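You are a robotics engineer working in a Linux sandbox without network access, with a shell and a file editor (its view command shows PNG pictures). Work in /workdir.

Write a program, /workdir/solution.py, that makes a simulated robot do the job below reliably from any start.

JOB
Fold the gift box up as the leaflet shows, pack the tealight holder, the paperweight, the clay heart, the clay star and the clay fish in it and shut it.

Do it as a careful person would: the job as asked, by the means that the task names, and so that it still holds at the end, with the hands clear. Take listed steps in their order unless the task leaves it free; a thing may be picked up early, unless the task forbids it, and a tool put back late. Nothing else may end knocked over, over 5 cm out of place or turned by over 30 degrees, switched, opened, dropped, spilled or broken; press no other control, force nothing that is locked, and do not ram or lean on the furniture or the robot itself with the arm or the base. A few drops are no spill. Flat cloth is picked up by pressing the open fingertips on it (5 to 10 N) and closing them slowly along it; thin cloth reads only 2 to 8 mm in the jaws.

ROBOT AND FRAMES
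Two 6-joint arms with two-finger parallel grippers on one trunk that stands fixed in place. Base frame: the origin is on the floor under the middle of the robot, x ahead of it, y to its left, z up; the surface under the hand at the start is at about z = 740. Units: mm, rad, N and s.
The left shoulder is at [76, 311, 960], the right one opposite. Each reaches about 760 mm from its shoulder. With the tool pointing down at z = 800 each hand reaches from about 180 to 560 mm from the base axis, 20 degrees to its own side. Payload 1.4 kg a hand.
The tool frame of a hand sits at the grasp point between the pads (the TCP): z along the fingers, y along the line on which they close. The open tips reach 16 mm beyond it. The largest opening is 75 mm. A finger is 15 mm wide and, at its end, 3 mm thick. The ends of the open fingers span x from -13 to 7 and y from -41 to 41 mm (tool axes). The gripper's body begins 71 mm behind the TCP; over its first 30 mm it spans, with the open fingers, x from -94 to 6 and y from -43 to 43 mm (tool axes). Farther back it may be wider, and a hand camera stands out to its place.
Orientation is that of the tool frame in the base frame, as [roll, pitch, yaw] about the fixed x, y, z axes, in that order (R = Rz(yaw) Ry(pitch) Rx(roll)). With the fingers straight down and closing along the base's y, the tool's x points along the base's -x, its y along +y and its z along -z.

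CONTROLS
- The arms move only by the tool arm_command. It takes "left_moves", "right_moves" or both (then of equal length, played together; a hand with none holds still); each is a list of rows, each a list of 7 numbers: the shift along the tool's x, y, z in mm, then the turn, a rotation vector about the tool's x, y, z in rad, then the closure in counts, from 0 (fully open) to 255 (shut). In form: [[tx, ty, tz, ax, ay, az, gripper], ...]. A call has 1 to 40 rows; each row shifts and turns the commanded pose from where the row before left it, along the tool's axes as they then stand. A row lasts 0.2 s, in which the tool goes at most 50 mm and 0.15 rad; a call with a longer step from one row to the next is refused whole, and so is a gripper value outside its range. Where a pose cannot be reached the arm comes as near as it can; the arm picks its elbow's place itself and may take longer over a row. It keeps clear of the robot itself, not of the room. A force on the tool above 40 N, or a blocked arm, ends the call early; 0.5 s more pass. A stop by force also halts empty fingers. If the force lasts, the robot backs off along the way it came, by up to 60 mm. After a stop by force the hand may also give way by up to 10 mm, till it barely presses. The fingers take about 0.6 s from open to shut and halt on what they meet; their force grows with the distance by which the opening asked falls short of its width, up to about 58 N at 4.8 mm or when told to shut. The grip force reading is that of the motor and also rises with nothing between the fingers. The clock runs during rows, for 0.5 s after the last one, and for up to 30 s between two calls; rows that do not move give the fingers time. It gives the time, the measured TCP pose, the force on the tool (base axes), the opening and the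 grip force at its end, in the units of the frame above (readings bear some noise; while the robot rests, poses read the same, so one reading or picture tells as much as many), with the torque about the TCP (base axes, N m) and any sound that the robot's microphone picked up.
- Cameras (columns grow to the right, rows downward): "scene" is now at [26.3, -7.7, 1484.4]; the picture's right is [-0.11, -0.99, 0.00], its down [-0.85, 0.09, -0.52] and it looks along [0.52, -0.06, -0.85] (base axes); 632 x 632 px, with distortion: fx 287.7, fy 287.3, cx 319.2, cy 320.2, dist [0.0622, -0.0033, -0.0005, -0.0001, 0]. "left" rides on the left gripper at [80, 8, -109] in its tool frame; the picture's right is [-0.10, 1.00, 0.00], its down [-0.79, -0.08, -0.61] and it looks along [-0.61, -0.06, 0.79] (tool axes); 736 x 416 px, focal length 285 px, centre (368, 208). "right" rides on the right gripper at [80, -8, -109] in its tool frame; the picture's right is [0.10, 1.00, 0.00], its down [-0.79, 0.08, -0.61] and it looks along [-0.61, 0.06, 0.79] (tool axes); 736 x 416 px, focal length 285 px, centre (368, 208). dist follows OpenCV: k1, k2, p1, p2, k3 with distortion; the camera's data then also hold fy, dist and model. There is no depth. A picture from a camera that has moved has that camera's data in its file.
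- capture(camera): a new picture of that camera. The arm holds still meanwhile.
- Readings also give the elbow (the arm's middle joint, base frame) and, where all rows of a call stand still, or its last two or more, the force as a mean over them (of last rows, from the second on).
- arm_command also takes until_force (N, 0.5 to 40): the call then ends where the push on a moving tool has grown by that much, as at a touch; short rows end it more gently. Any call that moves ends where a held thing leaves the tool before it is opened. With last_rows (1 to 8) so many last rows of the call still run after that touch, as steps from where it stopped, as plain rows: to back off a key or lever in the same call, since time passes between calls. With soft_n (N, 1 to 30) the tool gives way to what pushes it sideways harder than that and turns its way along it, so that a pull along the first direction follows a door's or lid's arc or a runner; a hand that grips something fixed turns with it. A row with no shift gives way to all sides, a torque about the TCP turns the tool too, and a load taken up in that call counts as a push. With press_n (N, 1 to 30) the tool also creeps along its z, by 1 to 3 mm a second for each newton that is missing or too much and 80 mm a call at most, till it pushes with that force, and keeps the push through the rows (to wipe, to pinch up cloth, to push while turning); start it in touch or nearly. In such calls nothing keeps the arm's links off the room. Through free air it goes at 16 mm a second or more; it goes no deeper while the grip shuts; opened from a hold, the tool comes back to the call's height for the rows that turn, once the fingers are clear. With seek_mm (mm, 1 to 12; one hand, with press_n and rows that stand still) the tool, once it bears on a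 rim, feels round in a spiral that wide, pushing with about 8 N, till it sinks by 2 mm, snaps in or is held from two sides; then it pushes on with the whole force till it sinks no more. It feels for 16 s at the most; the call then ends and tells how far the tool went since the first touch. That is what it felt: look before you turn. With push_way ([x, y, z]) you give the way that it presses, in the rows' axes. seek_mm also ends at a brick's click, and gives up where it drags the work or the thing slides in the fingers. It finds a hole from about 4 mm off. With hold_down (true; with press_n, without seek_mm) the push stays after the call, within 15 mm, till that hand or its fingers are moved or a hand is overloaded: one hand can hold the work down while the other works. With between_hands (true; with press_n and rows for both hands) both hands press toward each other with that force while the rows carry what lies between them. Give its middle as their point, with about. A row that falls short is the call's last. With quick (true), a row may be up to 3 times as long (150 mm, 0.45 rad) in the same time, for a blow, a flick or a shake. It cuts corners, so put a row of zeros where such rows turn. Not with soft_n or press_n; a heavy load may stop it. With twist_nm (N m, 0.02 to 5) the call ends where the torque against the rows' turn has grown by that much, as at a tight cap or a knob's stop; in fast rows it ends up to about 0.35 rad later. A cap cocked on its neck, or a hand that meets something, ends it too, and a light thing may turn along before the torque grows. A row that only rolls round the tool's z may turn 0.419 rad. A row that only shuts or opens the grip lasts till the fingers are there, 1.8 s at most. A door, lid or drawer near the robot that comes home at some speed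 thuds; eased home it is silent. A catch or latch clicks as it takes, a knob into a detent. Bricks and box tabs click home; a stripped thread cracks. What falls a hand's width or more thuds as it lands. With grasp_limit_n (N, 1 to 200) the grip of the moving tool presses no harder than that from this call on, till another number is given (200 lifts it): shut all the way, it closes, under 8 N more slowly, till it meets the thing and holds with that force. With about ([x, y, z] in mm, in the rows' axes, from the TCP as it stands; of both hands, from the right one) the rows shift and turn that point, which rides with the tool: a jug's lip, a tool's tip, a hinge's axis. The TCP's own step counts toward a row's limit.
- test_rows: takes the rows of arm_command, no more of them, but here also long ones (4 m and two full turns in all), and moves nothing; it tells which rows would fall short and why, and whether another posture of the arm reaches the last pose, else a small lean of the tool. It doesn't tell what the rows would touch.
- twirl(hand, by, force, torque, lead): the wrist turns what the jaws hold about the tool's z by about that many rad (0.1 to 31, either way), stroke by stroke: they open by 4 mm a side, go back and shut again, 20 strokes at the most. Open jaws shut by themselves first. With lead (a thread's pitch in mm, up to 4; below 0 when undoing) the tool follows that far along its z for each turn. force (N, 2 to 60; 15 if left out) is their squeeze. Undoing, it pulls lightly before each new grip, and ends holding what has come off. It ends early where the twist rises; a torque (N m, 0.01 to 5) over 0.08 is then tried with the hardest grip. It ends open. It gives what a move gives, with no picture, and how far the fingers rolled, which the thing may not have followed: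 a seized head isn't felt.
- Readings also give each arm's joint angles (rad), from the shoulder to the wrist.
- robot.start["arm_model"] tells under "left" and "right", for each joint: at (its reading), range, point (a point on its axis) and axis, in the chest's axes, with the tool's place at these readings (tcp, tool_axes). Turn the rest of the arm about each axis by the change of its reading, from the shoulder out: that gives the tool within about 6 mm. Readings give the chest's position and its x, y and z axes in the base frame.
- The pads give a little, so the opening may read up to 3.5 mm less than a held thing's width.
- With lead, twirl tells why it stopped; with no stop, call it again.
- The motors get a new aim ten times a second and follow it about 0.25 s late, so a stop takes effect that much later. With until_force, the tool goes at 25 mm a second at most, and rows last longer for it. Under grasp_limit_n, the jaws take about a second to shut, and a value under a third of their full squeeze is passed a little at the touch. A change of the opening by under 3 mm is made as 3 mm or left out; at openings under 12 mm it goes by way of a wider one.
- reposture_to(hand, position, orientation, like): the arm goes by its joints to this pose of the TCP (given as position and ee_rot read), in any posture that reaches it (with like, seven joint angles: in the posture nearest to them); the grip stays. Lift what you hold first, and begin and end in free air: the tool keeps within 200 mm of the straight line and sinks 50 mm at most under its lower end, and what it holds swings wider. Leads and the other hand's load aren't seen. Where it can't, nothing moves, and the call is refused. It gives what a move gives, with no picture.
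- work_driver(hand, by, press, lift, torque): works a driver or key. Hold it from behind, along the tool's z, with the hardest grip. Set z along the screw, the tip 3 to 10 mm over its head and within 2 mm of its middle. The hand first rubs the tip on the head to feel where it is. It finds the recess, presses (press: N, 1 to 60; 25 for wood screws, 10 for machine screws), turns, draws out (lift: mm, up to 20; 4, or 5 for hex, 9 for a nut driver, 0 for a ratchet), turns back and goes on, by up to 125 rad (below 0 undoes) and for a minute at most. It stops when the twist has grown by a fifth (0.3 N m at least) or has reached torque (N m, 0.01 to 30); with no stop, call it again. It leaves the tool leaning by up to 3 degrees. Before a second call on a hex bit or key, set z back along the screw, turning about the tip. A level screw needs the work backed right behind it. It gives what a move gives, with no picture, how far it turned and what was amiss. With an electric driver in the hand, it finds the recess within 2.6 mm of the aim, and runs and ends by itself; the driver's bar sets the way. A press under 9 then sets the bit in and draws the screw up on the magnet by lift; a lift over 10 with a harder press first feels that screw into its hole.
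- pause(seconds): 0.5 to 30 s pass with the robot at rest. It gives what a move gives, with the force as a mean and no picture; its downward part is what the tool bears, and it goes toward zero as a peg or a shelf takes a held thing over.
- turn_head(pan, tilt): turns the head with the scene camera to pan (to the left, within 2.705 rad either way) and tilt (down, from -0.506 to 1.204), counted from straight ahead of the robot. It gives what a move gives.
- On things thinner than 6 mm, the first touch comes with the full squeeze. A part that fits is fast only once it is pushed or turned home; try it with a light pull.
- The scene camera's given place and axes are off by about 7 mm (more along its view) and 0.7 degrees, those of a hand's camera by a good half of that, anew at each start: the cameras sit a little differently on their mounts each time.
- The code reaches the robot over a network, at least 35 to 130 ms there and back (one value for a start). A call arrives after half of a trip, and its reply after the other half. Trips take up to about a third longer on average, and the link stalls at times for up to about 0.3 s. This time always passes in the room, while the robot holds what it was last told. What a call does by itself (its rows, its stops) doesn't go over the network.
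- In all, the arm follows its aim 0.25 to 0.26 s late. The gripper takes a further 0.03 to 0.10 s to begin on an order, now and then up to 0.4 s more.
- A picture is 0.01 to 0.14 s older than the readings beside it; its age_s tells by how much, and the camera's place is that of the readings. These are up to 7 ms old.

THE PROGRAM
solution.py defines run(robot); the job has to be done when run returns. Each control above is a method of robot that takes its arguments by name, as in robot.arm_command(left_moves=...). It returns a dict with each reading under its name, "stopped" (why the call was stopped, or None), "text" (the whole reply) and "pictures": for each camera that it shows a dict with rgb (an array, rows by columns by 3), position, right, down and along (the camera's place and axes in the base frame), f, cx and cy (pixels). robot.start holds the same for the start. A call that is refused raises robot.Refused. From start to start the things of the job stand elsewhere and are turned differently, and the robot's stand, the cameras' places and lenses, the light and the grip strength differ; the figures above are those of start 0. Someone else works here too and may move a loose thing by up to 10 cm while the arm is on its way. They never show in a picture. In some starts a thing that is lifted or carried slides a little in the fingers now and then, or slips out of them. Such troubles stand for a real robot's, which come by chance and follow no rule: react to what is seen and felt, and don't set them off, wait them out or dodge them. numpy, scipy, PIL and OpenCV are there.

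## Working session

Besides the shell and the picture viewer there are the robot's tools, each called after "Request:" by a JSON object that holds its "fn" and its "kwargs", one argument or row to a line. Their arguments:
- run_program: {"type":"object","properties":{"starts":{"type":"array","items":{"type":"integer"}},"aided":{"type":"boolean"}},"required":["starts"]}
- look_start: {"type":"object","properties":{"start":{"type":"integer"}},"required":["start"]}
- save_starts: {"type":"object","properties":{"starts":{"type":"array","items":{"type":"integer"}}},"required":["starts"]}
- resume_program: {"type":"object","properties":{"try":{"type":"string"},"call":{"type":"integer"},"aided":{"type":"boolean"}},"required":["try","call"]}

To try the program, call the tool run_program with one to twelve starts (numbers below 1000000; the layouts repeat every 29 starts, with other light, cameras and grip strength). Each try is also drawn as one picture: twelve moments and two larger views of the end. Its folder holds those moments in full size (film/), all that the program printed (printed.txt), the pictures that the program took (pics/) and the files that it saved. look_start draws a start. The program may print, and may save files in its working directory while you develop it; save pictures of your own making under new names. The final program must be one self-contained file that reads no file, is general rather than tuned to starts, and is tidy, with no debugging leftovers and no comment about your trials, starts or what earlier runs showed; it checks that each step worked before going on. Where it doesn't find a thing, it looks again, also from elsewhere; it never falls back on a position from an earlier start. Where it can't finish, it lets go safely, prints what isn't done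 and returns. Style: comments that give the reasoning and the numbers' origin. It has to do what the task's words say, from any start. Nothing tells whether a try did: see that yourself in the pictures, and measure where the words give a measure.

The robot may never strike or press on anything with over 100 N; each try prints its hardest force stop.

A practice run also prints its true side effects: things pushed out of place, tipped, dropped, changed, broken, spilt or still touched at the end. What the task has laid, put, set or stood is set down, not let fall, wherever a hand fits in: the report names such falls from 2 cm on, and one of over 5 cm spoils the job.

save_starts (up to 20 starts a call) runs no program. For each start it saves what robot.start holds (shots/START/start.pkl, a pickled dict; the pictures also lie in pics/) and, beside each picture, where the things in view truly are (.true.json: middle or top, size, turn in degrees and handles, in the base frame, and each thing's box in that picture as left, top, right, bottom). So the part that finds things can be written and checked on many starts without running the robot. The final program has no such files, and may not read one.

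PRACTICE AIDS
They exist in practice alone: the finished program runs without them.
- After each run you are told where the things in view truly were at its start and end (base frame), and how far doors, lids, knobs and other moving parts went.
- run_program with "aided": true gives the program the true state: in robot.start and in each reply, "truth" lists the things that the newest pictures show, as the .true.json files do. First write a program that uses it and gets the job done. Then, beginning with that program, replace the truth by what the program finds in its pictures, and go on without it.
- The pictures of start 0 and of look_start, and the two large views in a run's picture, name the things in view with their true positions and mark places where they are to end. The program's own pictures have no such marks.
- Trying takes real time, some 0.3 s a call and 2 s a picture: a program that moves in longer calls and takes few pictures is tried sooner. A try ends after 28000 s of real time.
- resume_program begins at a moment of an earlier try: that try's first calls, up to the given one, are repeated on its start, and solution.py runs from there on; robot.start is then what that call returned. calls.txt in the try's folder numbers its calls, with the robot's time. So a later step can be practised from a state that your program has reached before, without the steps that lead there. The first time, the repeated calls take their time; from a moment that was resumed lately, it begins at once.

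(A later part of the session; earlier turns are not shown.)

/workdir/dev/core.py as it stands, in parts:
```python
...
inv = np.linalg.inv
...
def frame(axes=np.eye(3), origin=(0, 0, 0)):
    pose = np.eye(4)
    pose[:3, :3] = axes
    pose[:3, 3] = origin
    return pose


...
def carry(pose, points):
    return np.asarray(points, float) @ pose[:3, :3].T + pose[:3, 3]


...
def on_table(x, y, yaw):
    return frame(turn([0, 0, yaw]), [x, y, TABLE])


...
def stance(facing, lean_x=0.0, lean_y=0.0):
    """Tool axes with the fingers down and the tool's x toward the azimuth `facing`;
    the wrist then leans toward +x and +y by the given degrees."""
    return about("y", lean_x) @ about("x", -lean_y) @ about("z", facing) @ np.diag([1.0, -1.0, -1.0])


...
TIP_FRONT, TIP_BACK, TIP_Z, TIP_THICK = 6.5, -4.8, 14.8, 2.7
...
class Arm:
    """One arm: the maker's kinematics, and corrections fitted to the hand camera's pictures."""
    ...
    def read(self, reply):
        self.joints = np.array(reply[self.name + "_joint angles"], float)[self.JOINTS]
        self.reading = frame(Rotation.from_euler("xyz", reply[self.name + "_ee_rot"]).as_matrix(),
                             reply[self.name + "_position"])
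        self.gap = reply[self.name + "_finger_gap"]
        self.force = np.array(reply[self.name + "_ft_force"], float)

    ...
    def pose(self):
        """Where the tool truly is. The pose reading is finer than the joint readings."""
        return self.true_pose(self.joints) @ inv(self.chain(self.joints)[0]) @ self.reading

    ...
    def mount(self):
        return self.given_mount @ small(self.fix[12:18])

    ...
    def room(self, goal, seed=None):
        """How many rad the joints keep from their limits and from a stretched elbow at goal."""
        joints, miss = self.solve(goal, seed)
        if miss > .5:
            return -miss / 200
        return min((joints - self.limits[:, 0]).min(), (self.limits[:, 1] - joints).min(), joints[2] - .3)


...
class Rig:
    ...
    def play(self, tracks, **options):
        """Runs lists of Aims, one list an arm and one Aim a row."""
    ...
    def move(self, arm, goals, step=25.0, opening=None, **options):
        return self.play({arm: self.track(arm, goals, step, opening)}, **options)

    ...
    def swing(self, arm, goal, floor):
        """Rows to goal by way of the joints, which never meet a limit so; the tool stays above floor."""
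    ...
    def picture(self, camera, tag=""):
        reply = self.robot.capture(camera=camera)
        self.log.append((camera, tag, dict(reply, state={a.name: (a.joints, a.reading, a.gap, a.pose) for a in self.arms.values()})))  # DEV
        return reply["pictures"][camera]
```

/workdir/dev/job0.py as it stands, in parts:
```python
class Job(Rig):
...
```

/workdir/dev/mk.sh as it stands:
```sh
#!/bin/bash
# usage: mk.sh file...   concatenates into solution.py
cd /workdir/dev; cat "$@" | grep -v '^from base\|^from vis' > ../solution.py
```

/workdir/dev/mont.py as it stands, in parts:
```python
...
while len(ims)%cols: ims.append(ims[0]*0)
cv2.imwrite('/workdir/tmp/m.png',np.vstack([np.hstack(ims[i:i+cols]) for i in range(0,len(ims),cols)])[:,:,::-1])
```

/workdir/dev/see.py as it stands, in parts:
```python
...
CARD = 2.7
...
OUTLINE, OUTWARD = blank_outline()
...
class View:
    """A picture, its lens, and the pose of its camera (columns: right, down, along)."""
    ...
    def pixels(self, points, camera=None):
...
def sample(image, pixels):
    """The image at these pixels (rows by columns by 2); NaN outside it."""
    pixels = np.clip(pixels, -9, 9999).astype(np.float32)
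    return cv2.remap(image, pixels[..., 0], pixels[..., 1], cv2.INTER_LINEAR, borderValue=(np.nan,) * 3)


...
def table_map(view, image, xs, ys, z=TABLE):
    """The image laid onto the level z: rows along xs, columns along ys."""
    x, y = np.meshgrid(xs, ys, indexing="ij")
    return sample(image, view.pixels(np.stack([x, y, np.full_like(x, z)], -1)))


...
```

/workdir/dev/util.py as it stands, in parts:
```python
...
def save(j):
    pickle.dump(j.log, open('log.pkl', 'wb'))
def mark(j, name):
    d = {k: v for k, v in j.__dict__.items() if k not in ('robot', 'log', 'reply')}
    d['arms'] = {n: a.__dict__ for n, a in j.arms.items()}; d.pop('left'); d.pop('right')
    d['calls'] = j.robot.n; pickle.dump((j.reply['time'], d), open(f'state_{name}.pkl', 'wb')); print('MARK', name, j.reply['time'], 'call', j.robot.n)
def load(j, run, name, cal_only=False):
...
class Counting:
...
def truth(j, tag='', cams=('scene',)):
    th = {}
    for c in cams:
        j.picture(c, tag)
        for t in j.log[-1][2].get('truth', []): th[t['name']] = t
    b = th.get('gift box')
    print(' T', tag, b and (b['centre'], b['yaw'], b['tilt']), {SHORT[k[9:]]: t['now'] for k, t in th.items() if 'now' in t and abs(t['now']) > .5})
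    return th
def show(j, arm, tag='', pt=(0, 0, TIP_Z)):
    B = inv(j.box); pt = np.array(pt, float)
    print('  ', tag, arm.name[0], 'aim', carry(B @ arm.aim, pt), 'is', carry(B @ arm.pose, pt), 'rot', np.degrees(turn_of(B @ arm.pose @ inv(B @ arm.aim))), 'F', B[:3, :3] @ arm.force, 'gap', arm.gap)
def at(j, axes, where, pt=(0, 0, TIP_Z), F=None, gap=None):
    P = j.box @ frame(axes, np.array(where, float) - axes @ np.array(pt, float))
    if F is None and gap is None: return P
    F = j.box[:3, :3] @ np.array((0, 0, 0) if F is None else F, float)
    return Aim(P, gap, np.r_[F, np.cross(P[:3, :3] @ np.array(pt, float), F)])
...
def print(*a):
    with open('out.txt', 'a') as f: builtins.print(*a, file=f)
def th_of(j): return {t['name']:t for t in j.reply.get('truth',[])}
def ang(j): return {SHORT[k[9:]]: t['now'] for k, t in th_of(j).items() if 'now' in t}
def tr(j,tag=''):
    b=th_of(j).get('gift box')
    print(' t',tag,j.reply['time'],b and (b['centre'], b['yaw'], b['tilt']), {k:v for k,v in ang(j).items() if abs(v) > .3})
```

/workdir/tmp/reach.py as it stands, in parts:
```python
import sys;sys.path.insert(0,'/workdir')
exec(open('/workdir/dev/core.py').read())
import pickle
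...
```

```bash
cd /workdir; cat > dev/e8.py <<'E'
def run(robot):
    j=Job(Counting(robot));L,R=j.left,j.right;load(j,'007','cal',True);j.robot.n=92
    j.box[:2,3]=(415,99);y=0
    def P(lean,x,z=CARD,F=None,gap=75,w=None):
        return at(j,stance(90,lean,0),(x,y,z),(0,(gap if w is None else w)/2,TIP_Z),F=F,gap=gap)
    def pr(t): print(t,L.gap,j.reply['left_finger_force'],ang(j).get('ns'),carry(inv(j.box)@L.pose,[(0,L.gap/2,TIP_Z),(0,-L.gap/2,TIP_Z)])[:,::2].ravel(),L.force,th_of(j)['gift box']['centre'])
    x=-89;j.move(L,[P(30,x,50,gap=62),P(0,x,30,gap=62)],30);truth(j,'',('left',))
    F=(0,0,-22)
    for cyc in range(4):
        j.box[:2,3]=th_of(j)['gift box']['centre'][:2]
        g=51*np.cos(np.radians(ang(j)['ns']))+15
        j.move(L,[P(-2,x,10,gap=g),P(-2,x,gap=g),P(-2,x,F=F,gap=g)],10);pr('down')
        while L.gap<g+2 and g>3:
            gs=[max(g-3.3*i,0) for i in (1,2,3)];g=gs[-1]
            j.play({L:[P(-2,x,F=F,gap=k) for k in gs]},grasp_limit_n=10);pr('shut')
        if L.gap<8: break
        w=L.gap
        for a in (10,20,30,38):
            j.move(L,P(a,x,F=F,gap=0,w=w),8);pr(a)
        j.move(L,[P(a,x,gap=0,w=w),P(a,x,10,gap=w+15),P(0,x,15,gap=w+15)],20);pr('rel')
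    x=-95
    for a in (0,15,30,40):
        j.move(L,P(a,x,F=(0,0,-10),gap=0,w=3),8);pr(a)
        j.play({L:[P(a,x,F=(0,0,-10),gap=0,w=3)]*3},grasp_limit_n=30);pr(a);truth(j,'',('left',))
        j.move(L,[P(a,x,5,gap=0,w=3),P(a,x,5,gap=50),P(a-30,x,5,gap=50)],15);pr('rel')
        j.move(L,[P(0,x+2,gap=50)]);j.play({L:[P(0,x+2,F=(0,0,-10),gap=k) for k in np.arange(46,-1,-4)]},grasp_limit_n=10);pr('grip')
    mark(j,'ns');save(j)
E
dev/mk.sh core.py see.py job0.py util.py e8.py
```

```text
(no output)
```

Request:
{"fn": "resume_program", "kwargs": {
  "try": "runs/013_start18",
  "call": 92,
  "aided": true
}}

```text
start 18: the program ran to its end; ended at 269 s after 60 calls; force stops 0; side effects: gift is still touched; gift right side is still touched; picture: runs/017_start18/film.png
truly, at the start (base frame, mm): gift box middle [412.0, 99.0, 741.0], turned -178.0 degrees; tealight holder middle [312.0, -414.0, 749.0], turned 127.0 degrees; gift box inside top [412.0, 97.0, 743.0], turned -178.0 degrees; paperweight middle [535.0, -299.0, 749.0], turned -63.0 degrees; clay heart middle [388.0, 496.0, 748.0], turned 177.0 degrees; clay star middle [292.0, 346.0, 748.0], turned -171.0 degrees; clay fish middle [554.0, 331.0, 748.0], turned 111.0 degrees; gift box right lid wing middle [307.0, -127.0, 741.0], turned to 0.0 degrees (shut 90.0, open 0.0); gift box right back ear middle [294.0, -17.0, 741.0], turned to 0.0 degrees (shut 90.0, open 0.0); gift box lid middle [419.0, -121.0, 741.0], turned to 0.0 degrees (shut 90.0, open 0.0); gift box back wall middle [416.0, -14.0, 741.0], turned to -0.0 degrees (shut 90.0, open 0.0); gift box lid flap middle [422.0, -223.0, 741.0], turned to 0.0 degrees (shut 90.0, open 0.0); gift box right side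 middle [290.0, 95.0, 741.0], turned to 0.0 degrees (shut 90.0, open 0.0); gift box left lid wing middle [531.0, -120.0, 741.0], turned to 0.0 degrees (shut 90.0, open 0.0); gift box left back ear middle [538.0, -9.0, 741.0], turned to 0.0 degrees (shut 90.0, open 0.0); gift box left side middle [534.0, 102.0, 741.0], turned to 0.0 degrees (shut 90.0, open 0.0)
truly, at the end (base frame, mm): gift box middle [430.0, 103.0, 741.0], turned -178.0 degrees; tealight holder middle [312.0, -414.0, 749.0], turned 127.0 degrees; gift box inside top [430.0, 101.0, 743.0], turned -178.0 degrees; paperweight middle [535.0, -299.0, 749.0], turned -63.0 degrees; clay heart middle [388.0, 496.0, 748.0], turned 177.0 degrees; gift box right side middle [334.0, 100.0, 767.0], turned to 90.8 degrees (shut 90.0, open 0.0); gift box right back ear middle [338.0, -12.0, 767.0], turned to 0.0 degrees (shut 90.0, open 0.0); gift box right front ear middle [330.0, 212.0, 767.0], turned to 0.0 degrees (shut 90.0, open 0.0); gift box back wall middle [434.0, -9.0, 741.0], turned to 0.1 degrees (shut 90.0, open 0.0); gift box front wall middle [426.0, 215.0, 742.0], turned to 0.1 degrees (shut 90.0, open 0.0); gift box wall top middle [425.0, 244.0, 742.0], turned to -0.0 degrees (shut 90.0, open 0.0); gift box inner wall middle [424.0, 272.0, 742.0], turned to -0.0 degrees (shut 90.0, open 0.0); gift box left side middle [552.0, 107.0, 742.0], turned to 1.2 degrees (shut 90.0, open 0.0); gift box right lid wing middle [326.0, -123.0, 742.0], turned to 0.1 degrees (shut 90.0, open 0.0); gift box lid middle [438.0, -116.0, 742.0], turned to -0.0 degrees (shut 90.0, open 0.0); gift box left back ear middle [556.0, -4.0, 742.0], turned to 0.2 degrees (shut 90.0, open 0.0)
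truly, parts that move: gift box right lid wing turns from 90 (shut) to 0 (open) degrees: 0 at the start, 0 to 0.1 on the way, 0.1 at the end; gift box right back ear turns from 90 (shut) to 0 (open) degrees: 0 at the start, 0 to 0 on the way, 0 at the end; gift box lid turns from 90 (shut) to 0 (open) degrees: 0 at the start, -0.5 to 0 on the way, -0 at the end; gift box back wall turns from 90 (shut) to 0 (open) degrees: -0 at the start, -0 to 0.4 on the way, 0.1 at the end; gift box lid flap turns from 90 (shut) to 0 (open) degrees: 0 at the start, 0 to 0 on the way, 0 at the end; gift box right side turns from 90 (shut) to 0 (open) degrees: 0 at the start, 0 to 124.9 on the way, 90.8 at the end; gift box left lid wing turns from 90 (shut) to 0 (open) degrees: 0 at the start, 0 to 0 on the way, 0 at the end; gift box left back ear turns from 90 (shut) to 0 (open) degrees: 0 at the start, 0 to 0.2 on the way, 0.2 at the end
```

```bash
cd /workdir; dev/o
```

```text
11:23
 T  ([415.0, 99.0, 741.0], -178.0, 0) {'ns': 25.7}
down 62.5 1.0 25.7 [ -91.4   -0.8 -153.8   -1.6] [ 0.2 -1.1 18.9] [415.0, 99.0, 741.0]
shut 56.2 11.7 25.8 [ -91.1   -0.9 -147.3   -2. ] [-1.9 -1.  19.7] [414.0, 99.0, 741.0]
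10 53.5 7.8 39.9 [ -89.5   -0.2 -142.3    8.5] [ 0.8 -2.  17.7] [414.0, 99.0, 741.0]
20 48.4 7.1 50.1 [ -90.7   -0.3 -136.5   15.4] [ 0.  -1.  18.5] [415.0, 99.0, 741.0]
30 42.4 19.1 58.3 [ -92.5   -0.1 -129.5   20.6] [ 1.8 -2.4 17.7] [418.0, 98.0, 741.0]
38 42.4 10.4 65.8 [ -91.    -1.  -125.2   24.1] [-2.9  0.5 17.5] [418.0, 98.0, 741.0]
rel 71.5 0.0 32.5 [ -87.4   14.2 -158.9   14.1] [ 3.7 -4.2 -2.4] [419.0, 98.0, 741.0]
down 59.5 0.3 32.5 [ -91.8   -1.3 -151.3   -2.1] [ 0.1 -2.5 20.2] [419.0, 98.0, 741.0]
shut 49.6 4.3 33.8 [ -93.6   -0.7 -143.2   -1.9] [ 0.  -2.2 18.5] [419.0, 98.0, 741.0]
shut 44.1 6.8 36.7 [ -96.2   -0.7 -140.3   -1. ] [-1.6 -1.1 19.5] [419.0, 98.0, 741.0]
10 39.6 7.1 50.2 [ -96.5   -0.6 -135.4    6.9] [-3.2  0.5 19.7] [420.0, 98.0, 741.0]
20 37.5 12.3 60.9 [ -94.8   -0.2 -130.1   12.6] [-1.3 -0.8 18.6] [420.0, 98.0, 741.0]
30 37.0 9.4 71.1 [ -93.2   -0.8 -125.4   17.5] [-4.7  1.  19.5] [420.0, 98.0, 741.0]
38 36.4 7.4 79.5 [ -91.7   -1.4 -120.6   20.7] [-3.6  1.3 20. ] [420.0, 98.0, 741.0]
rel 59.1 0.0 40.6 [ -87.6   14.2 -146.7   14. ] [ 2.5 -1.9 -1. ] [424.0, 99.0, 741.0]
down 55.4 0.5 40.6 [ -91.9   -1.1 -147.2   -2.3] [ 1.1 -1.5 19. ] [424.0, 99.0, 741.0]
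shut 44.7 2.5 44.5 [ -91.9   -1.3 -136.6   -2.5] [ 0.4 -1.7 19.7] [423.0, 98.0, 741.0]
shut 34.0 3.5 58.6 [ -92.4   -0.9 -126.4   -1.8] [-1.1 -0.9 18.1] [423.0, 98.0, 741.0]
shut 25.8 2.7 68.8 [ -91.7   -1.2 -117.5   -1.8] [-1.8 -1.  20. ] [423.0, 98.0, 741.0]
shut 15.1 4.0 80.1 [ -91.9   -0.8 -107.    -1.4] [-0.8 -1.5 17.2] [423.0, 99.0, 741.0]
shut 11.4 8.9 86.5 [ -91.1   -1.  -102.5   -1.2] [-2.4 -1.1 18.4] [423.0, 99.0, 741.0]
10 10.9 5.6 98.4 [ -89.6   -0.7 -100.3    1.1] [-1.8 -1.  18.9] [423.0, 99.0, 741.0]
20 2.4 23.8 109.3 [-93.   -0.2 -95.3   0.6] [ 0.5 -2.5 18.2] [424.0, 98.0, 741.0]
30 2.4 23.6 118.9 [-90.8  -1.6 -92.9  -0.4] [-5.2  0.8 19.5] [424.0, 98.0, 741.0]
38 2.5 24.6 124.9 [-89.9  -2.5 -92.   -1.1] [-7.5  2.2 19.7] [424.0, 98.0, 741.0]
rel 26.6 0.0 66.5 [ -88.2   14.9 -114.8   14.7] [ 4.7 -3.8 -1.9] [434.0, 101.0, 741.0]
down 35.9 0.8 66.5 [ -91.5   -1.1 -127.4   -1.9] [-0.5 -0.5 18.7] [434.0, 101.0, 741.0]
shut 27.1 0.9 66.8 [ -91.5   -1.1 -118.6   -1.9] [-0.6 -1.6 18.6] [434.0, 101.0, 741.0]
shut 17.8 1.5 77.6 [ -91.1   -0.9 -108.9   -1.4] [-1.2 -1.5 18.9] [434.0, 101.0, 741.0]
10 10.0 12.4 100.0 [-89.   -1.  -98.9   0.5] [-2.  -0.3 18.4] [434.0, 101.0, 741.0]
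20 9.4 8.7 109.4 [-86.7  -0.9 -95.6   2. ] [-1.9  1.4 18.5] [434.0, 101.0, 741.0]
30 2.9 6.8 118.4 [-89.   -1.2 -91.6   0.2] [-0.9 -0.3 18.7] [436.0, 100.0, 741.0]
38 2.9 5.7 124.3 [-87.9  -2.1 -90.3  -0.4] [-4.7  1.5 19.8] [436.0, 100.0, 741.0]
rel 33.1 0.0 69.3 [ -86.8   14.  -119.9   13.9] [ 2.6 -4.3 -1.8] [442.0, 101.0, 741.0]
0 9.2 1.2 79.9 [ -93.8    1.5 -103.     1.5] [ 0.8 -3.4  8. ] [438.0, 102.0, 741.0]
0 2.2 30.7 88.8 [-95.    1.9 -97.2   1.9] [ 0.6 -1.7  7.6] [437.0, 101.0, 741.0]
 T  ([437.0, 101.0, 741.0], -178.0, 0) {'ns': 88.8}
rel 49.8 0.1 66.6 [ -99.8   26.6 -142.4    0.8] [-11.5  -0.7  22.5] [436.0, 102.0, 742.0]
grip 2.5 47.8 90.9 [-100.6    1.9 -103.1    2. ] [ 1.  -4.7  8.9] [430.0, 102.0, 741.0]
15 2.9 13.1 102.2 [ -98.7    1.4 -101.5    2.2] [-4.5  1.7  8. ] [430.0, 102.0, 741.0]
15 2.5 28.4 103.0 [ -98.5    1.4 -101.     2.1] [-2.8  0.3  8.7] [430.0, 102.0, 741.0]
 T  ([430.0, 102.0, 741.0], -178.0, 0) {'ns': 103.1}
rel 49.9 0.1 69.1 [ -93.5   14.1 -141.6    0.9] [ 0.9 -2.5  4. ] [439.0, 103.0, 742.0]
grip 2.9 7.6 90.7 [ -99.5    2.  -102.4    2.1] [ 1.5 -3.8  6.7] [431.0, 103.0, 741.0]
30 3.4 11.2 113.9 [-91.5   0.6 -94.5   2.2] [-7.3  2.2  8.4] [436.0, 103.0, 741.0]
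30 2.5 30.0 115.1 [-90.6   0.9 -92.8   2. ] [-3.3  1.2  8.9] [437.0, 102.0, 741.0]
 T  ([437.0, 102.0, 741.0], -179.0, 0) {'ns': 115.1, 'fs': 0.8}
rel 50.2 0.2 68.8 [ -93.1    4.5 -143.3    4.2] [ 2.3 -2.3 -0.4] [438.0, 103.0, 741.0]
grip 2.4 42.8 90.6 [-100.3    1.6 -102.7    1.7] [-4.9  0.1  9.9] [430.0, 103.0, 741.0]
40 7.8 12.8 116.0 [-81.   -0.1 -87.4   4.5] [-7.8  2.  11.5] [445.0, 101.0, 741.0]
40 4.0 26.7 119.8 [-80.9   0.5 -84.1   2.8] [ 3.5 -5.1  8.3] [445.0, 101.0, 741.0]
 T  ([445.0, 101.0, 741.0], -179.0, 0) {'ns': 119.8, 'fw': 0.7, 'fs': 0.7}
rel 50.5 0.1 67.8 [ -92.4    4.4 -142.2   12.7] [ 1.2 -1.   0.6] [438.0, 103.0, 741.0]
grip 2.5 41.3 90.5 [-100.6    1.5 -103.1    1.5] [-3.1  3.   9.6] [430.0, 103.0, 741.0]
MARK ns 268.9 call 152
```

```bash
cd /workdir
cat >> dev/util.py <<'E'
def rebox(j):
    b=th_of(j)['gift box'];j.box=on_table(b['centre'][0],b['centre'][1],np.radians(b['yaw']-180))
E
cat > dev/e9.py <<'E'
def run(robot):
    j=Job(Counting(robot));L,R=j.left,j.right;load(j,'017','ns');truth(j,'',('left',));rebox(j)
    H=stance(200,0,-28);hp=(TIP_FRONT,0,TIP_Z);hx=(0,-60)
    p=(0,-37.5,TIP_Z);y=55;A=stance(90,-5,25)
    j.move(L,[at(j,stance(90),(-96,0,8),gap=40),at(j,stance(90),(-96,0,70),gap=75),at(j,A,(-130,y,70),p),at(j,A,(-130,y,25),p)],20)
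    j.move(R,j.swing(R,at(j,H,(*hx,70),hp),830),40,opening=0)
    j.move(R,[at(j,H,(*hx,10),hp),at(j,H,(*hx,2),hp),at(j,H,(*hx,0),hp,F=(0,0,-22))],10);show(j,R,'hold',hp)
    def arc(a,r=38,f=0):
        c,s=np.cos(np.radians(a)),np.sin(np.radians(a))
        return at(j,A,(-96.5-r*c-1.4*s,y,1.4+r*s-1.4*c),p,F=(f*s,0,f*c))
    truth(j,'',('left','right'))
    for a in (70,90,105,120,135,150,165):
        j.move(L,arc(a,f=max(0,min((a-66)*.11,(a*.4+7)*.11))),10);tr(j,a);show(j,L,'',p)
    truth(j,'',('left','right'))
    j.move(L,[arc(a,f=max(0,a-90)*.08) for a in (150,130,110,90,70)],10);tr(j,'back')
    truth(j,'',('left','right'))
    mark(j,'ns');save(j)
E
dev/mk.sh core.py see.py job0.py util.py e9.py
```

```text
(no output)
```

Request:
{"fn": "resume_program", "kwargs": {
  "try": "runs/017_start18",
  "call": 152,
  "aided": true
}}

```text
start 18: the program ran to its end; ended at 290 s after 18 calls; force stops 0; side effects: gift is still touched; picture: runs/018_start18/film.png
truly, at the start (base frame, mm): gift box middle [412.0, 99.0, 741.0], turned -178.0 degrees; tealight holder middle [312.0, -414.0, 749.0], turned 127.0 degrees; gift box inside top [412.0, 97.0, 743.0], turned -178.0 degrees; paperweight middle [535.0, -299.0, 749.0], turned -63.0 degrees; clay heart middle [388.0, 496.0, 748.0], turned 177.0 degrees; clay star middle [292.0, 346.0, 748.0], turned -171.0 degrees; clay fish middle [554.0, 331.0, 748.0], turned 111.0 degrees; gift box right lid wing middle [307.0, -127.0, 741.0], turned to 0.0 degrees (shut 90.0, open 0.0); gift box right back ear middle [294.0, -17.0, 741.0], turned to 0.0 degrees (shut 90.0, open 0.0); gift box lid middle [419.0, -121.0, 741.0], turned to 0.0 degrees (shut 90.0, open 0.0); gift box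 back wall middle [416.0, -14.0, 741.0], turned to -0.0 degrees (shut 90.0, open 0.0); gift box lid flap middle [422.0, -223.0, 741.0], turned to 0.0 degrees (shut 90.0, open 0.0); gift box right side middle [290.0, 95.0, 741.0], turned to 0.0 degrees (shut 90.0, open 0.0); gift box left lid wing middle [531.0, -120.0, 741.0], turned to 0.0 degrees (shut 90.0, open 0.0); gift box left back ear middle [538.0, -9.0, 741.0], turned to 0.0 degrees (shut 90.0, open 0.0); gift box left side middle [534.0, 102.0, 741.0], turned to 0.0 degrees (shut 90.0, open 0.0)
truly, at the end (base frame, mm): gift box middle [440.0, 104.0, 741.0], turned -179.0 degrees; tealight holder middle [312.0, -414.0, 749.0], turned 127.0 degrees; gift box inside top [440.0, 102.0, 743.0], turned -179.0 degrees; clay heart middle [388.0, 496.0, 748.0], turned 177.0 degrees; clay star middle [292.0, 346.0, 748.0], turned -171.0 degrees; clay fish middle [554.0, 331.0, 748.0], turned 111.0 degrees; gift box back wall middle [443.0, -8.0, 741.0], turned to 0.2 degrees (shut 90.0, open 0.0); gift box right front ear middle [333.0, 214.0, 766.0], turned to -5.1 degrees (shut 90.0, open 0.0); gift box right side middle [338.0, 102.0, 767.0], turned to 79.1 degrees (shut 90.0, open 0.0); gift box right back ear middle [339.0, -10.0, 766.0], turned to -5.1 degrees (shut 90.0, open 0.0); gift box front wall middle [437.0, 216.0, 742.0], turned to 0.0 degrees (shut 90.0, open 0.0); gift box wall top middle [436.0, 245.0, 742.0], turned to -0.0 degrees (shut 90.0, open 0.0); gift box left back ear middle [564.0, -5.0, 742.0], turned to 0.2 degrees (shut 90.0, open 0.0); gift box lid middle [445.0, -115.0, 742.0], turned to -0.2 degrees (shut 90.0, open 0.0); gift box left side middle [562.0, 107.0, 742.0], turned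 to 1.2 degrees (shut 90.0, open 0.0); gift box inner wall middle [436.0, 274.0, 742.0], turned to -0.0 degrees (shut 90.0, open 0.0)
truly, parts that move: gift box right lid wing turns from 90 (shut) to 0 (open) degrees: 0 at the start, 0 to 0.1 on the way, 0.1 at the end; gift box right back ear turns from 90 (shut) to 0 (open) degrees: 0 at the start, -17.4 to 0 on the way, -5.1 at the end; gift box lid turns from 90 (shut) to 0 (open) degrees: 0 at the start, -0.5 to 0 on the way, -0.2 at the end; gift box back wall turns from 90 (shut) to 0 (open) degrees: -0 at the start, -0 to 0.4 on the way, 0.2 at the end; gift box lid flap turns from 90 (shut) to 0 (open) degrees: 0 at the start, 0 to 0 on the way, 0 at the end; gift box right side turns from 90 (shut) to 0 (open) degrees: 0 at the start, 0 to 142.9 on the way, 79.1 at the end; gift box left lid wing turns from 90 (shut) to 0 (open) degrees: 0 at the start, 0 to 0.6 on the way, 0.6 at the end; gift box left back ear turns from 90 (shut) to 0 (open) degrees: 0 at the start, 0 to 0.2 on the way, 0.2 at the end
```

```bash
cd /workdir; dev/o
```

```text
11:29
 T  ([430.0, 103.0, 741.0], -178.0, 0) {'ns': 90.9, 'fs': 1.2}
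   hold r aim [ -0. -60.  -0.] is [ -5.3 -65.7  -2.9] rot [-1.6  0.3  0.3] F [ 3.3  1.7 20.9] gap 0.0
 T  ([440.0, 104.0, 741.0], -179.0, 0) {'ns': 69.3, 'fs': 1.2}
 t 70 282.0 ([440.0, 104.0, 741.0], -179.0, 0) {'ns': 69.3, 'fs': 1.2}
    l aim [-110.8   55.    36.6] is [-106.5   55.    39.1] rot [ 0.  -1.2  0.3] F [-4.5  0.2  0.8] gap 75.0
 t 90 283.1 ([440.0, 104.0, 741.0], -179.0, 0) {'ns': 89.2}
    l aim [-97.9  55.   39.4] is [-88.   55.3  42.9] rot [-0.  -2.1  0.3] F [ 0.8 -0.2  1.4] gap 75.0
 t 105 283.9 ([440.0, 104.0, 741.0], -179.0, 0) {'ns': 107.7}
    l aim [-88.   55.   38.5] is [-75.3  55.8  41.5] rot [-0.  -2.7 -0.1] F [-5.6  0.7 -0.2] gap 75.0
 t 120 284.6 ([440.0, 104.0, 741.0], -179.0, 0) {'ns': 124.0}
    l aim [-78.7  55.   35. ] is [-64.8  56.3  36.8] rot [ 0.2 -3.   0.1] F [-6.3 -0.8  1.1] gap 75.0
 t 135 285.4 ([440.0, 104.0, 741.0], -179.0, 0) {'ns': 135.1, 'nfe': -1.4, 'nbe': -1.4}
    l aim [-70.6  55.   29.3] is [-59.   56.3  31.4] rot [ 0.  -2.6  0.3] F [-6.6  0.4  3.7] gap 75.0
 t 150 286.2 ([440.0, 104.0, 741.0], -179.0, 0) {'ns': 138.3, 'nfe': -6.4, 'nbe': -6.4}
    l aim [-64.3  55.   21.6] is [-57.7  56.2  28.9] rot [ 0.1 -1.2  0.3] F [-7.1  2.4  9.8] gap 75.0
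 t 165 287.0 ([440.0, 104.0, 741.0], -179.0, 0) {'ns': 142.9, 'nfe': -16.3, 'nbe': -16.3}
    l aim [-60.2  55.   12.6] is [-56.2  55.7  25.2] rot [-0.3 -0.2  0.6] F [-5.5  2.7 16.4] gap 75.0
 T  ([440.0, 104.0, 741.0], -179.0, 0) {'ns': 142.9, 'nfe': -17.4, 'nbe': -17.4}
 t back 289.8 ([440.0, 104.0, 741.0], -179.0, 0) {'nfe': -5.1, 'ns': 79.1, 'nbe': -5.1, 'fs': 1.2}
 T  ([440.0, 104.0, 741.0], -179.0, 0) {'nfe': -5.1, 'ns': 79.1, 'nbe': -5.1, 'fs': 1.2}
MARK ns 289.8 call 170
```

```bash
cd /workdir; cat > dev/e10.py <<'E'
def run(robot):
    j=Job(Counting(robot));L,R=j.left,j.right;load(j,'007','cal')
    # right camera looks along +y at the left hand
    best=None
    for fac in range(90,300,15):
      for ly in (-40,-50,-60,-70):
        for lx in (-20,0,20):
          A=stance(fac,lx,ly);d=A@R.mount[:3,2];cam=np.array([400,-130,980.])
          P=frame(A,cam-A@R.mount[:3,3])
          sc=d@[0,1,0]
          if R.room(P)>.1 and (best is None or sc>best[0]): best=(sc,P,fac,lx,ly)
    print(best[0],best[2:]);j.move(R,j.swing(R,best[1],880),40)
    for fac,g in ((90,75),(135,75),(180,75),(180,0),(225,0)):
        j.move(L,j.swing(L,frame(stance(fac),[400,200,870]),860),40,opening=g);j.picture('right');j.picture('scene')
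    save(j)
E
dev/mk.sh core.py see.py job0.py util.py e10.py
```

```text
(no output)
```

Request:
{"fn": "resume_program", "kwargs": {
  "try": "runs/007_start18",
  "call": 47,
  "aided": true
}}

```text
start 18: the program ran to its end; ended at 116 s after 16 calls; force stops 0; side effects: none; picture: runs/019_start18/film.png
truly, at the start (base frame, mm): gift box middle [412.0, 99.0, 741.0], turned -178.0 degrees; tealight holder middle [312.0, -414.0, 749.0], turned 127.0 degrees; gift box inside top [412.0, 97.0, 743.0], turned -178.0 degrees; paperweight middle [535.0, -299.0, 749.0], turned -63.0 degrees; clay heart middle [388.0, 496.0, 748.0], turned 177.0 degrees; clay star middle [292.0, 346.0, 748.0], turned -171.0 degrees; clay fish middle [554.0, 331.0, 748.0], turned 111.0 degrees; gift box right lid wing middle [307.0, -127.0, 741.0], turned to 0.0 degrees (shut 90.0, open 0.0); gift box right back ear middle [294.0, -17.0, 741.0], turned to 0.0 degrees (shut 90.0, open 0.0); gift box lid middle [419.0, -121.0, 741.0], turned to 0.0 degrees (shut 90.0, open 0.0); gift box back wall middle [416.0, -14.0, 741.0], turned to -0.0 degrees (shut 90.0, open 0.0); gift box lid flap middle [422.0, -223.0, 741.0], turned to 0.0 degrees (shut 90.0, open 0.0); gift box right side middle [290.0, 95.0, 741.0], turned to 0.0 degrees (shut 90.0, open 0.0); gift box left lid wing middle [531.0, -120.0, 741.0], turned to 0.0 degrees (shut 90.0, open 0.0); gift box left back ear middle [538.0, -9.0, 741.0], turned to 0.0 degrees (shut 90.0, open 0.0); gift box left side middle [534.0, 102.0, 741.0], turned to 0.0 degrees (shut 90.0, open 0.0)
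truly, at the end (base frame, mm): gift box middle [412.0, 99.0, 741.0], turned -178.0 degrees; tealight holder middle [312.0, -414.0, 749.0], turned 127.0 degrees; gift box inside top [412.0, 97.0, 743.0], turned -178.0 degrees; paperweight middle [535.0, -299.0, 749.0], turned -63.0 degrees; clay heart middle [388.0, 496.0, 748.0], turned 177.0 degrees; clay star middle [292.0, 346.0, 748.0], turned -171.0 degrees; clay fish middle [554.0, 331.0, 748.0], turned 111.0 degrees; gift box front wall middle [409.0, 211.0, 741.0], turned to -0.0 degrees (shut 90.0, open 0.0); gift box wall top middle [408.0, 240.0, 741.0], turned to -0.0 degrees (shut 90.0, open 0.0); gift box inner wall middle [407.0, 268.0, 741.0], turned to -0.0 degrees (shut 90.0, open 0.0); gift box right front ear middle [287.0, 207.0, 741.0], turned to -0.0 degrees (shut 90.0, open 0.0); gift box left front ear middle [531.0, 215.0, 741.0], turned to -0.0 degrees (shut 90.0, open 0.0); gift box right side middle [290.0, 95.0, 741.0], turned to 0.0 degrees (shut 90.0, open 0.0); gift box left side middle [534.0, 102.0, 741.0], turned to 0.0 degrees (shut 90.0, open 0.0); gift box back wall middle [416.0, -14.0, 741.0], turned to -0.0 degrees (shut 90.0, open 0.0); gift box right back ear middle [294.0, -17.0, 741.0], turned to 0.0 degrees (shut 90.0, open 0.0)
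truly, parts that move: gift box right lid wing turns from 90 (shut) to 0 (open) degrees: 0 at the start, 0 to 0 on the way, 0 at the end; gift box right back ear turns from 90 (shut) to 0 (open) degrees: 0 at the start, 0 to 0 on the way, 0 at the end; gift box lid turns from 90 (shut) to 0 (open) degrees: 0 at the start, 0 to 0 on the way, 0 at the end; gift box back wall turns from 90 (shut) to 0 (open) degrees: -0 at the start, -0 to -0 on the way, -0 at the end; gift box lid flap turns from 90 (shut) to 0 (open) degrees: 0 at the start, 0 to 0 on the way, 0 at the end; gift box right side turns from 90 (shut) to 0 (open) degrees: 0 at the start, 0 to 0 on the way, 0 at the end; gift box left lid wing turns from 90 (shut) to 0 (open) degrees: 0 at the start, 0 to 0 on the way, 0 at the end; gift box left back ear turns from 90 (shut) to 0 (open) degrees: 0 at the start, 0 to 0 on the way, 0 at the end
```

```bash
cd /workdir; dev/o; cat > tmp/hand.py <<'E'
exec(open('/workdir/dev/core.py').read());exec(open('/workdir/dev/see.py').read())
import pickle,glob
Lg=pickle.load(open(glob.glob('/workdir/runs/019*/log.pkl')[0],'rb'))
t,d=pickle.load(open(glob.glob('/workdir/runs/007*/state_cal.pkl')[0],'rb'))
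R=Arm.__new__(Arm);R.__dict__.update(d['arms']['right'])
ims=[]
for i,(ax,off) in ((0,(0,0)),(4,(1,-44)),(6,(1,-44))):
    c,tag,r=Lg[i];v=View(r['pictures'][c],r['state']['right'][3]@R.mount);T=r['state']['left'][3]
    u,z=np.meshgrid(np.arange(-150,150,.55),np.arange(-330,30,.55));P=np.zeros(u.shape+(3,));P[...,ax]=u;P[...,1-ax]=off;P[...,2]=z
    im=np.nan_to_num(sample(r['pictures'][c]['rgb'].astype(np.float32),v.pixels(carry(T,P))));im=(255*(im/255)**.6).astype(np.uint8)
    for k in range(-150,151,50): cv2.line(im,(int((k+150)/.55),0),(int((k+150)/.55),999),(255,0,0),1);cv2.putText(im,str(k),(int((k+150)/.55),12),0,.4,(255,0,0))
    for k in range(-300,30,50): cv2.line(im,(0,int((k+330)/.55)),(999,int((k+330)/.55)),(255,0,0),1);cv2.putText(im,str(k),(0,int((k+330)/.55)),0,.4,(255,0,0))
    ims.append(im);print(carry(inv(T),v.camera[:3,3]))
cv2.imwrite('/workdir/tmp/m.png',np.hstack(ims)[:,:,::-1])
E
python3 tmp/hand.py
```

```text
11:33
0.9976733046040553 (270, 0, -50)
[-330.1347381    -2.91046482 -108.48008503]
[   0.82591894 -329.43784454 -111.11538195]
[   1.08557521 -329.41238065 -110.80532314]
```

View /workdir/tmp/m.png

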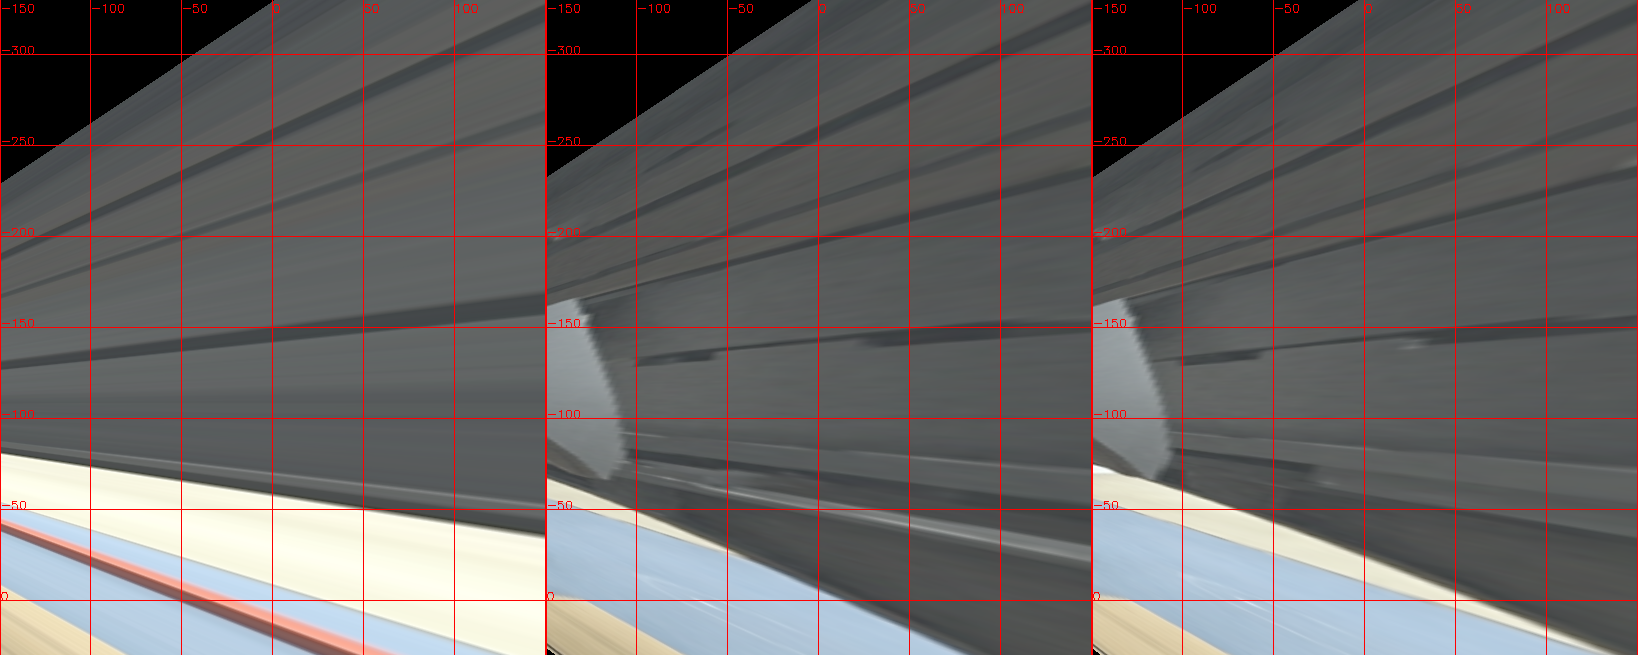

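```bash
cd /workdir; sed -i 's/((0,(0,0)),(4,(1,-44)),(6,(1,-44)))/((0,(1,-44)),(4,(0,0)))/' tmp/hand.py; sed -i "s/^cv2.imwrite.*/ims.append(cv2.resize(Lg[2][2]['pictures']['right']['rgb'][::-1,::-1][:,200:546],(545,655)));cv2.imwrite('\/workdir\/tmp\/m.png',np.hstack(ims)[:,:,::-1])/" tmp/hand.py; python3 tmp/hand.py
```

```text
[-330.1347381    -2.91046482 -108.48008503]
[   0.82591894 -329.43784454 -111.11538195]
```

View /workdir/tmp/m.png

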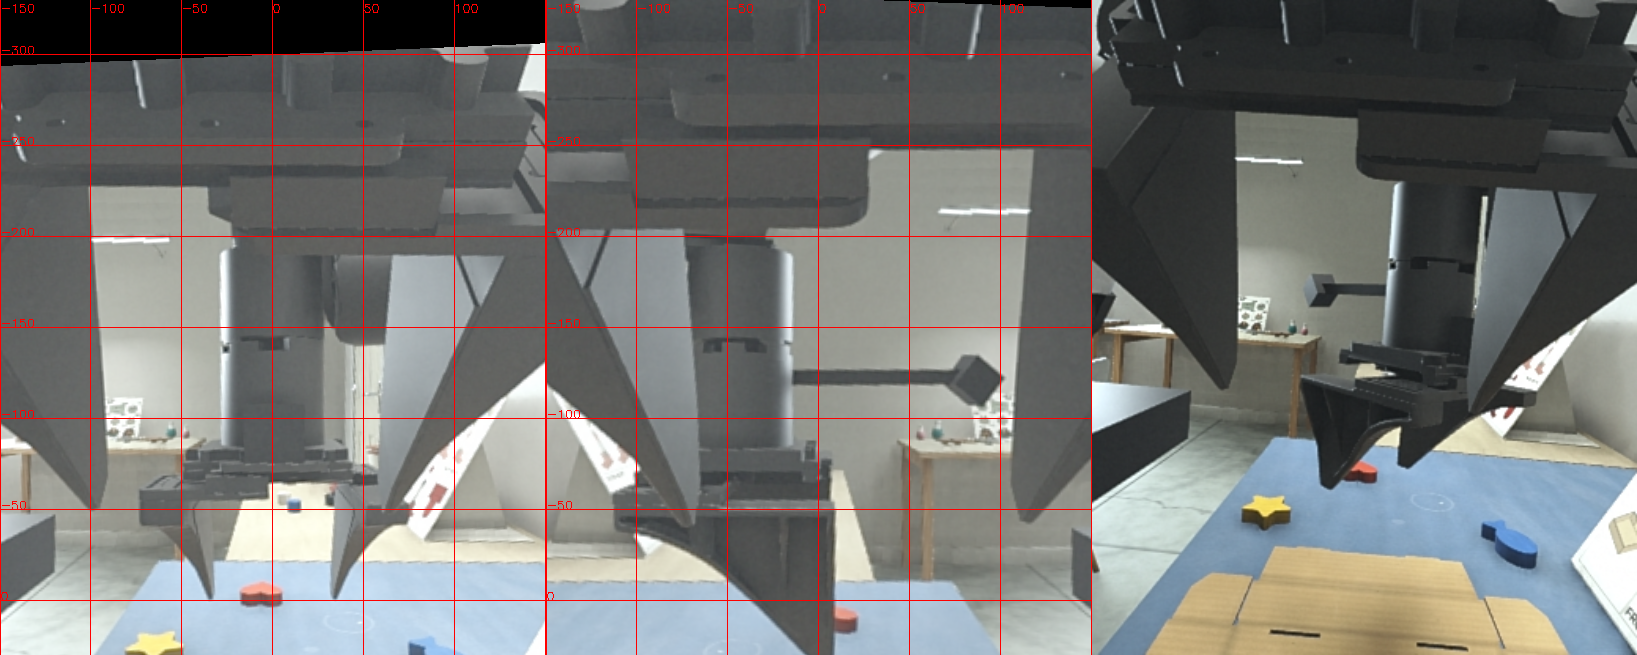

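```bash
cd /workdir
cat > tmp/lay.py <<'E'
exec(open('/workdir/dev/core.py').read());exec(open('/workdir/dev/see.py').read())
import pickle,json
ims=[];c=4.5
xs,ys=np.arange(900,80,-c),np.arange(600,-620,-c)
for n in range(29):
    s=pickle.load(open(f'/workdir/shots/{n}/start.pkl','rb'));v=View(s['pictures']['scene'])
    im=np.nan_to_num(table_map(v,s['pictures']['scene']['rgb'].astype(np.float32),xs,ys)).astype(np.uint8).copy()
    px=lambda p:(int((600-p[1])/c),int((900-p[0])/c))
    for p in carry(on_table(420,80,0),OUTLINE): im[px(p)[::-1]]=(255,255,0)
    for t in json.load(open(f'/workdir/shots/{n}/pics/000_scene.true.json'))['things']:
        if not t['name'].startswith('gift'): cv2.circle(im,px(t['centre']),6,(255,0,255),1)
    cv2.putText(im,str(n),(3,14),0,.5,(255,0,0),2);ims.append(im)
ims.append(ims[0]*0)
cv2.imwrite('/workdir/tmp/m.png',np.vstack([np.hstack(ims[i:i+6]) for i in range(0,30,6)])[:,:,::-1])
E
python3 tmp/lay.py
```

```text
(no output)
```

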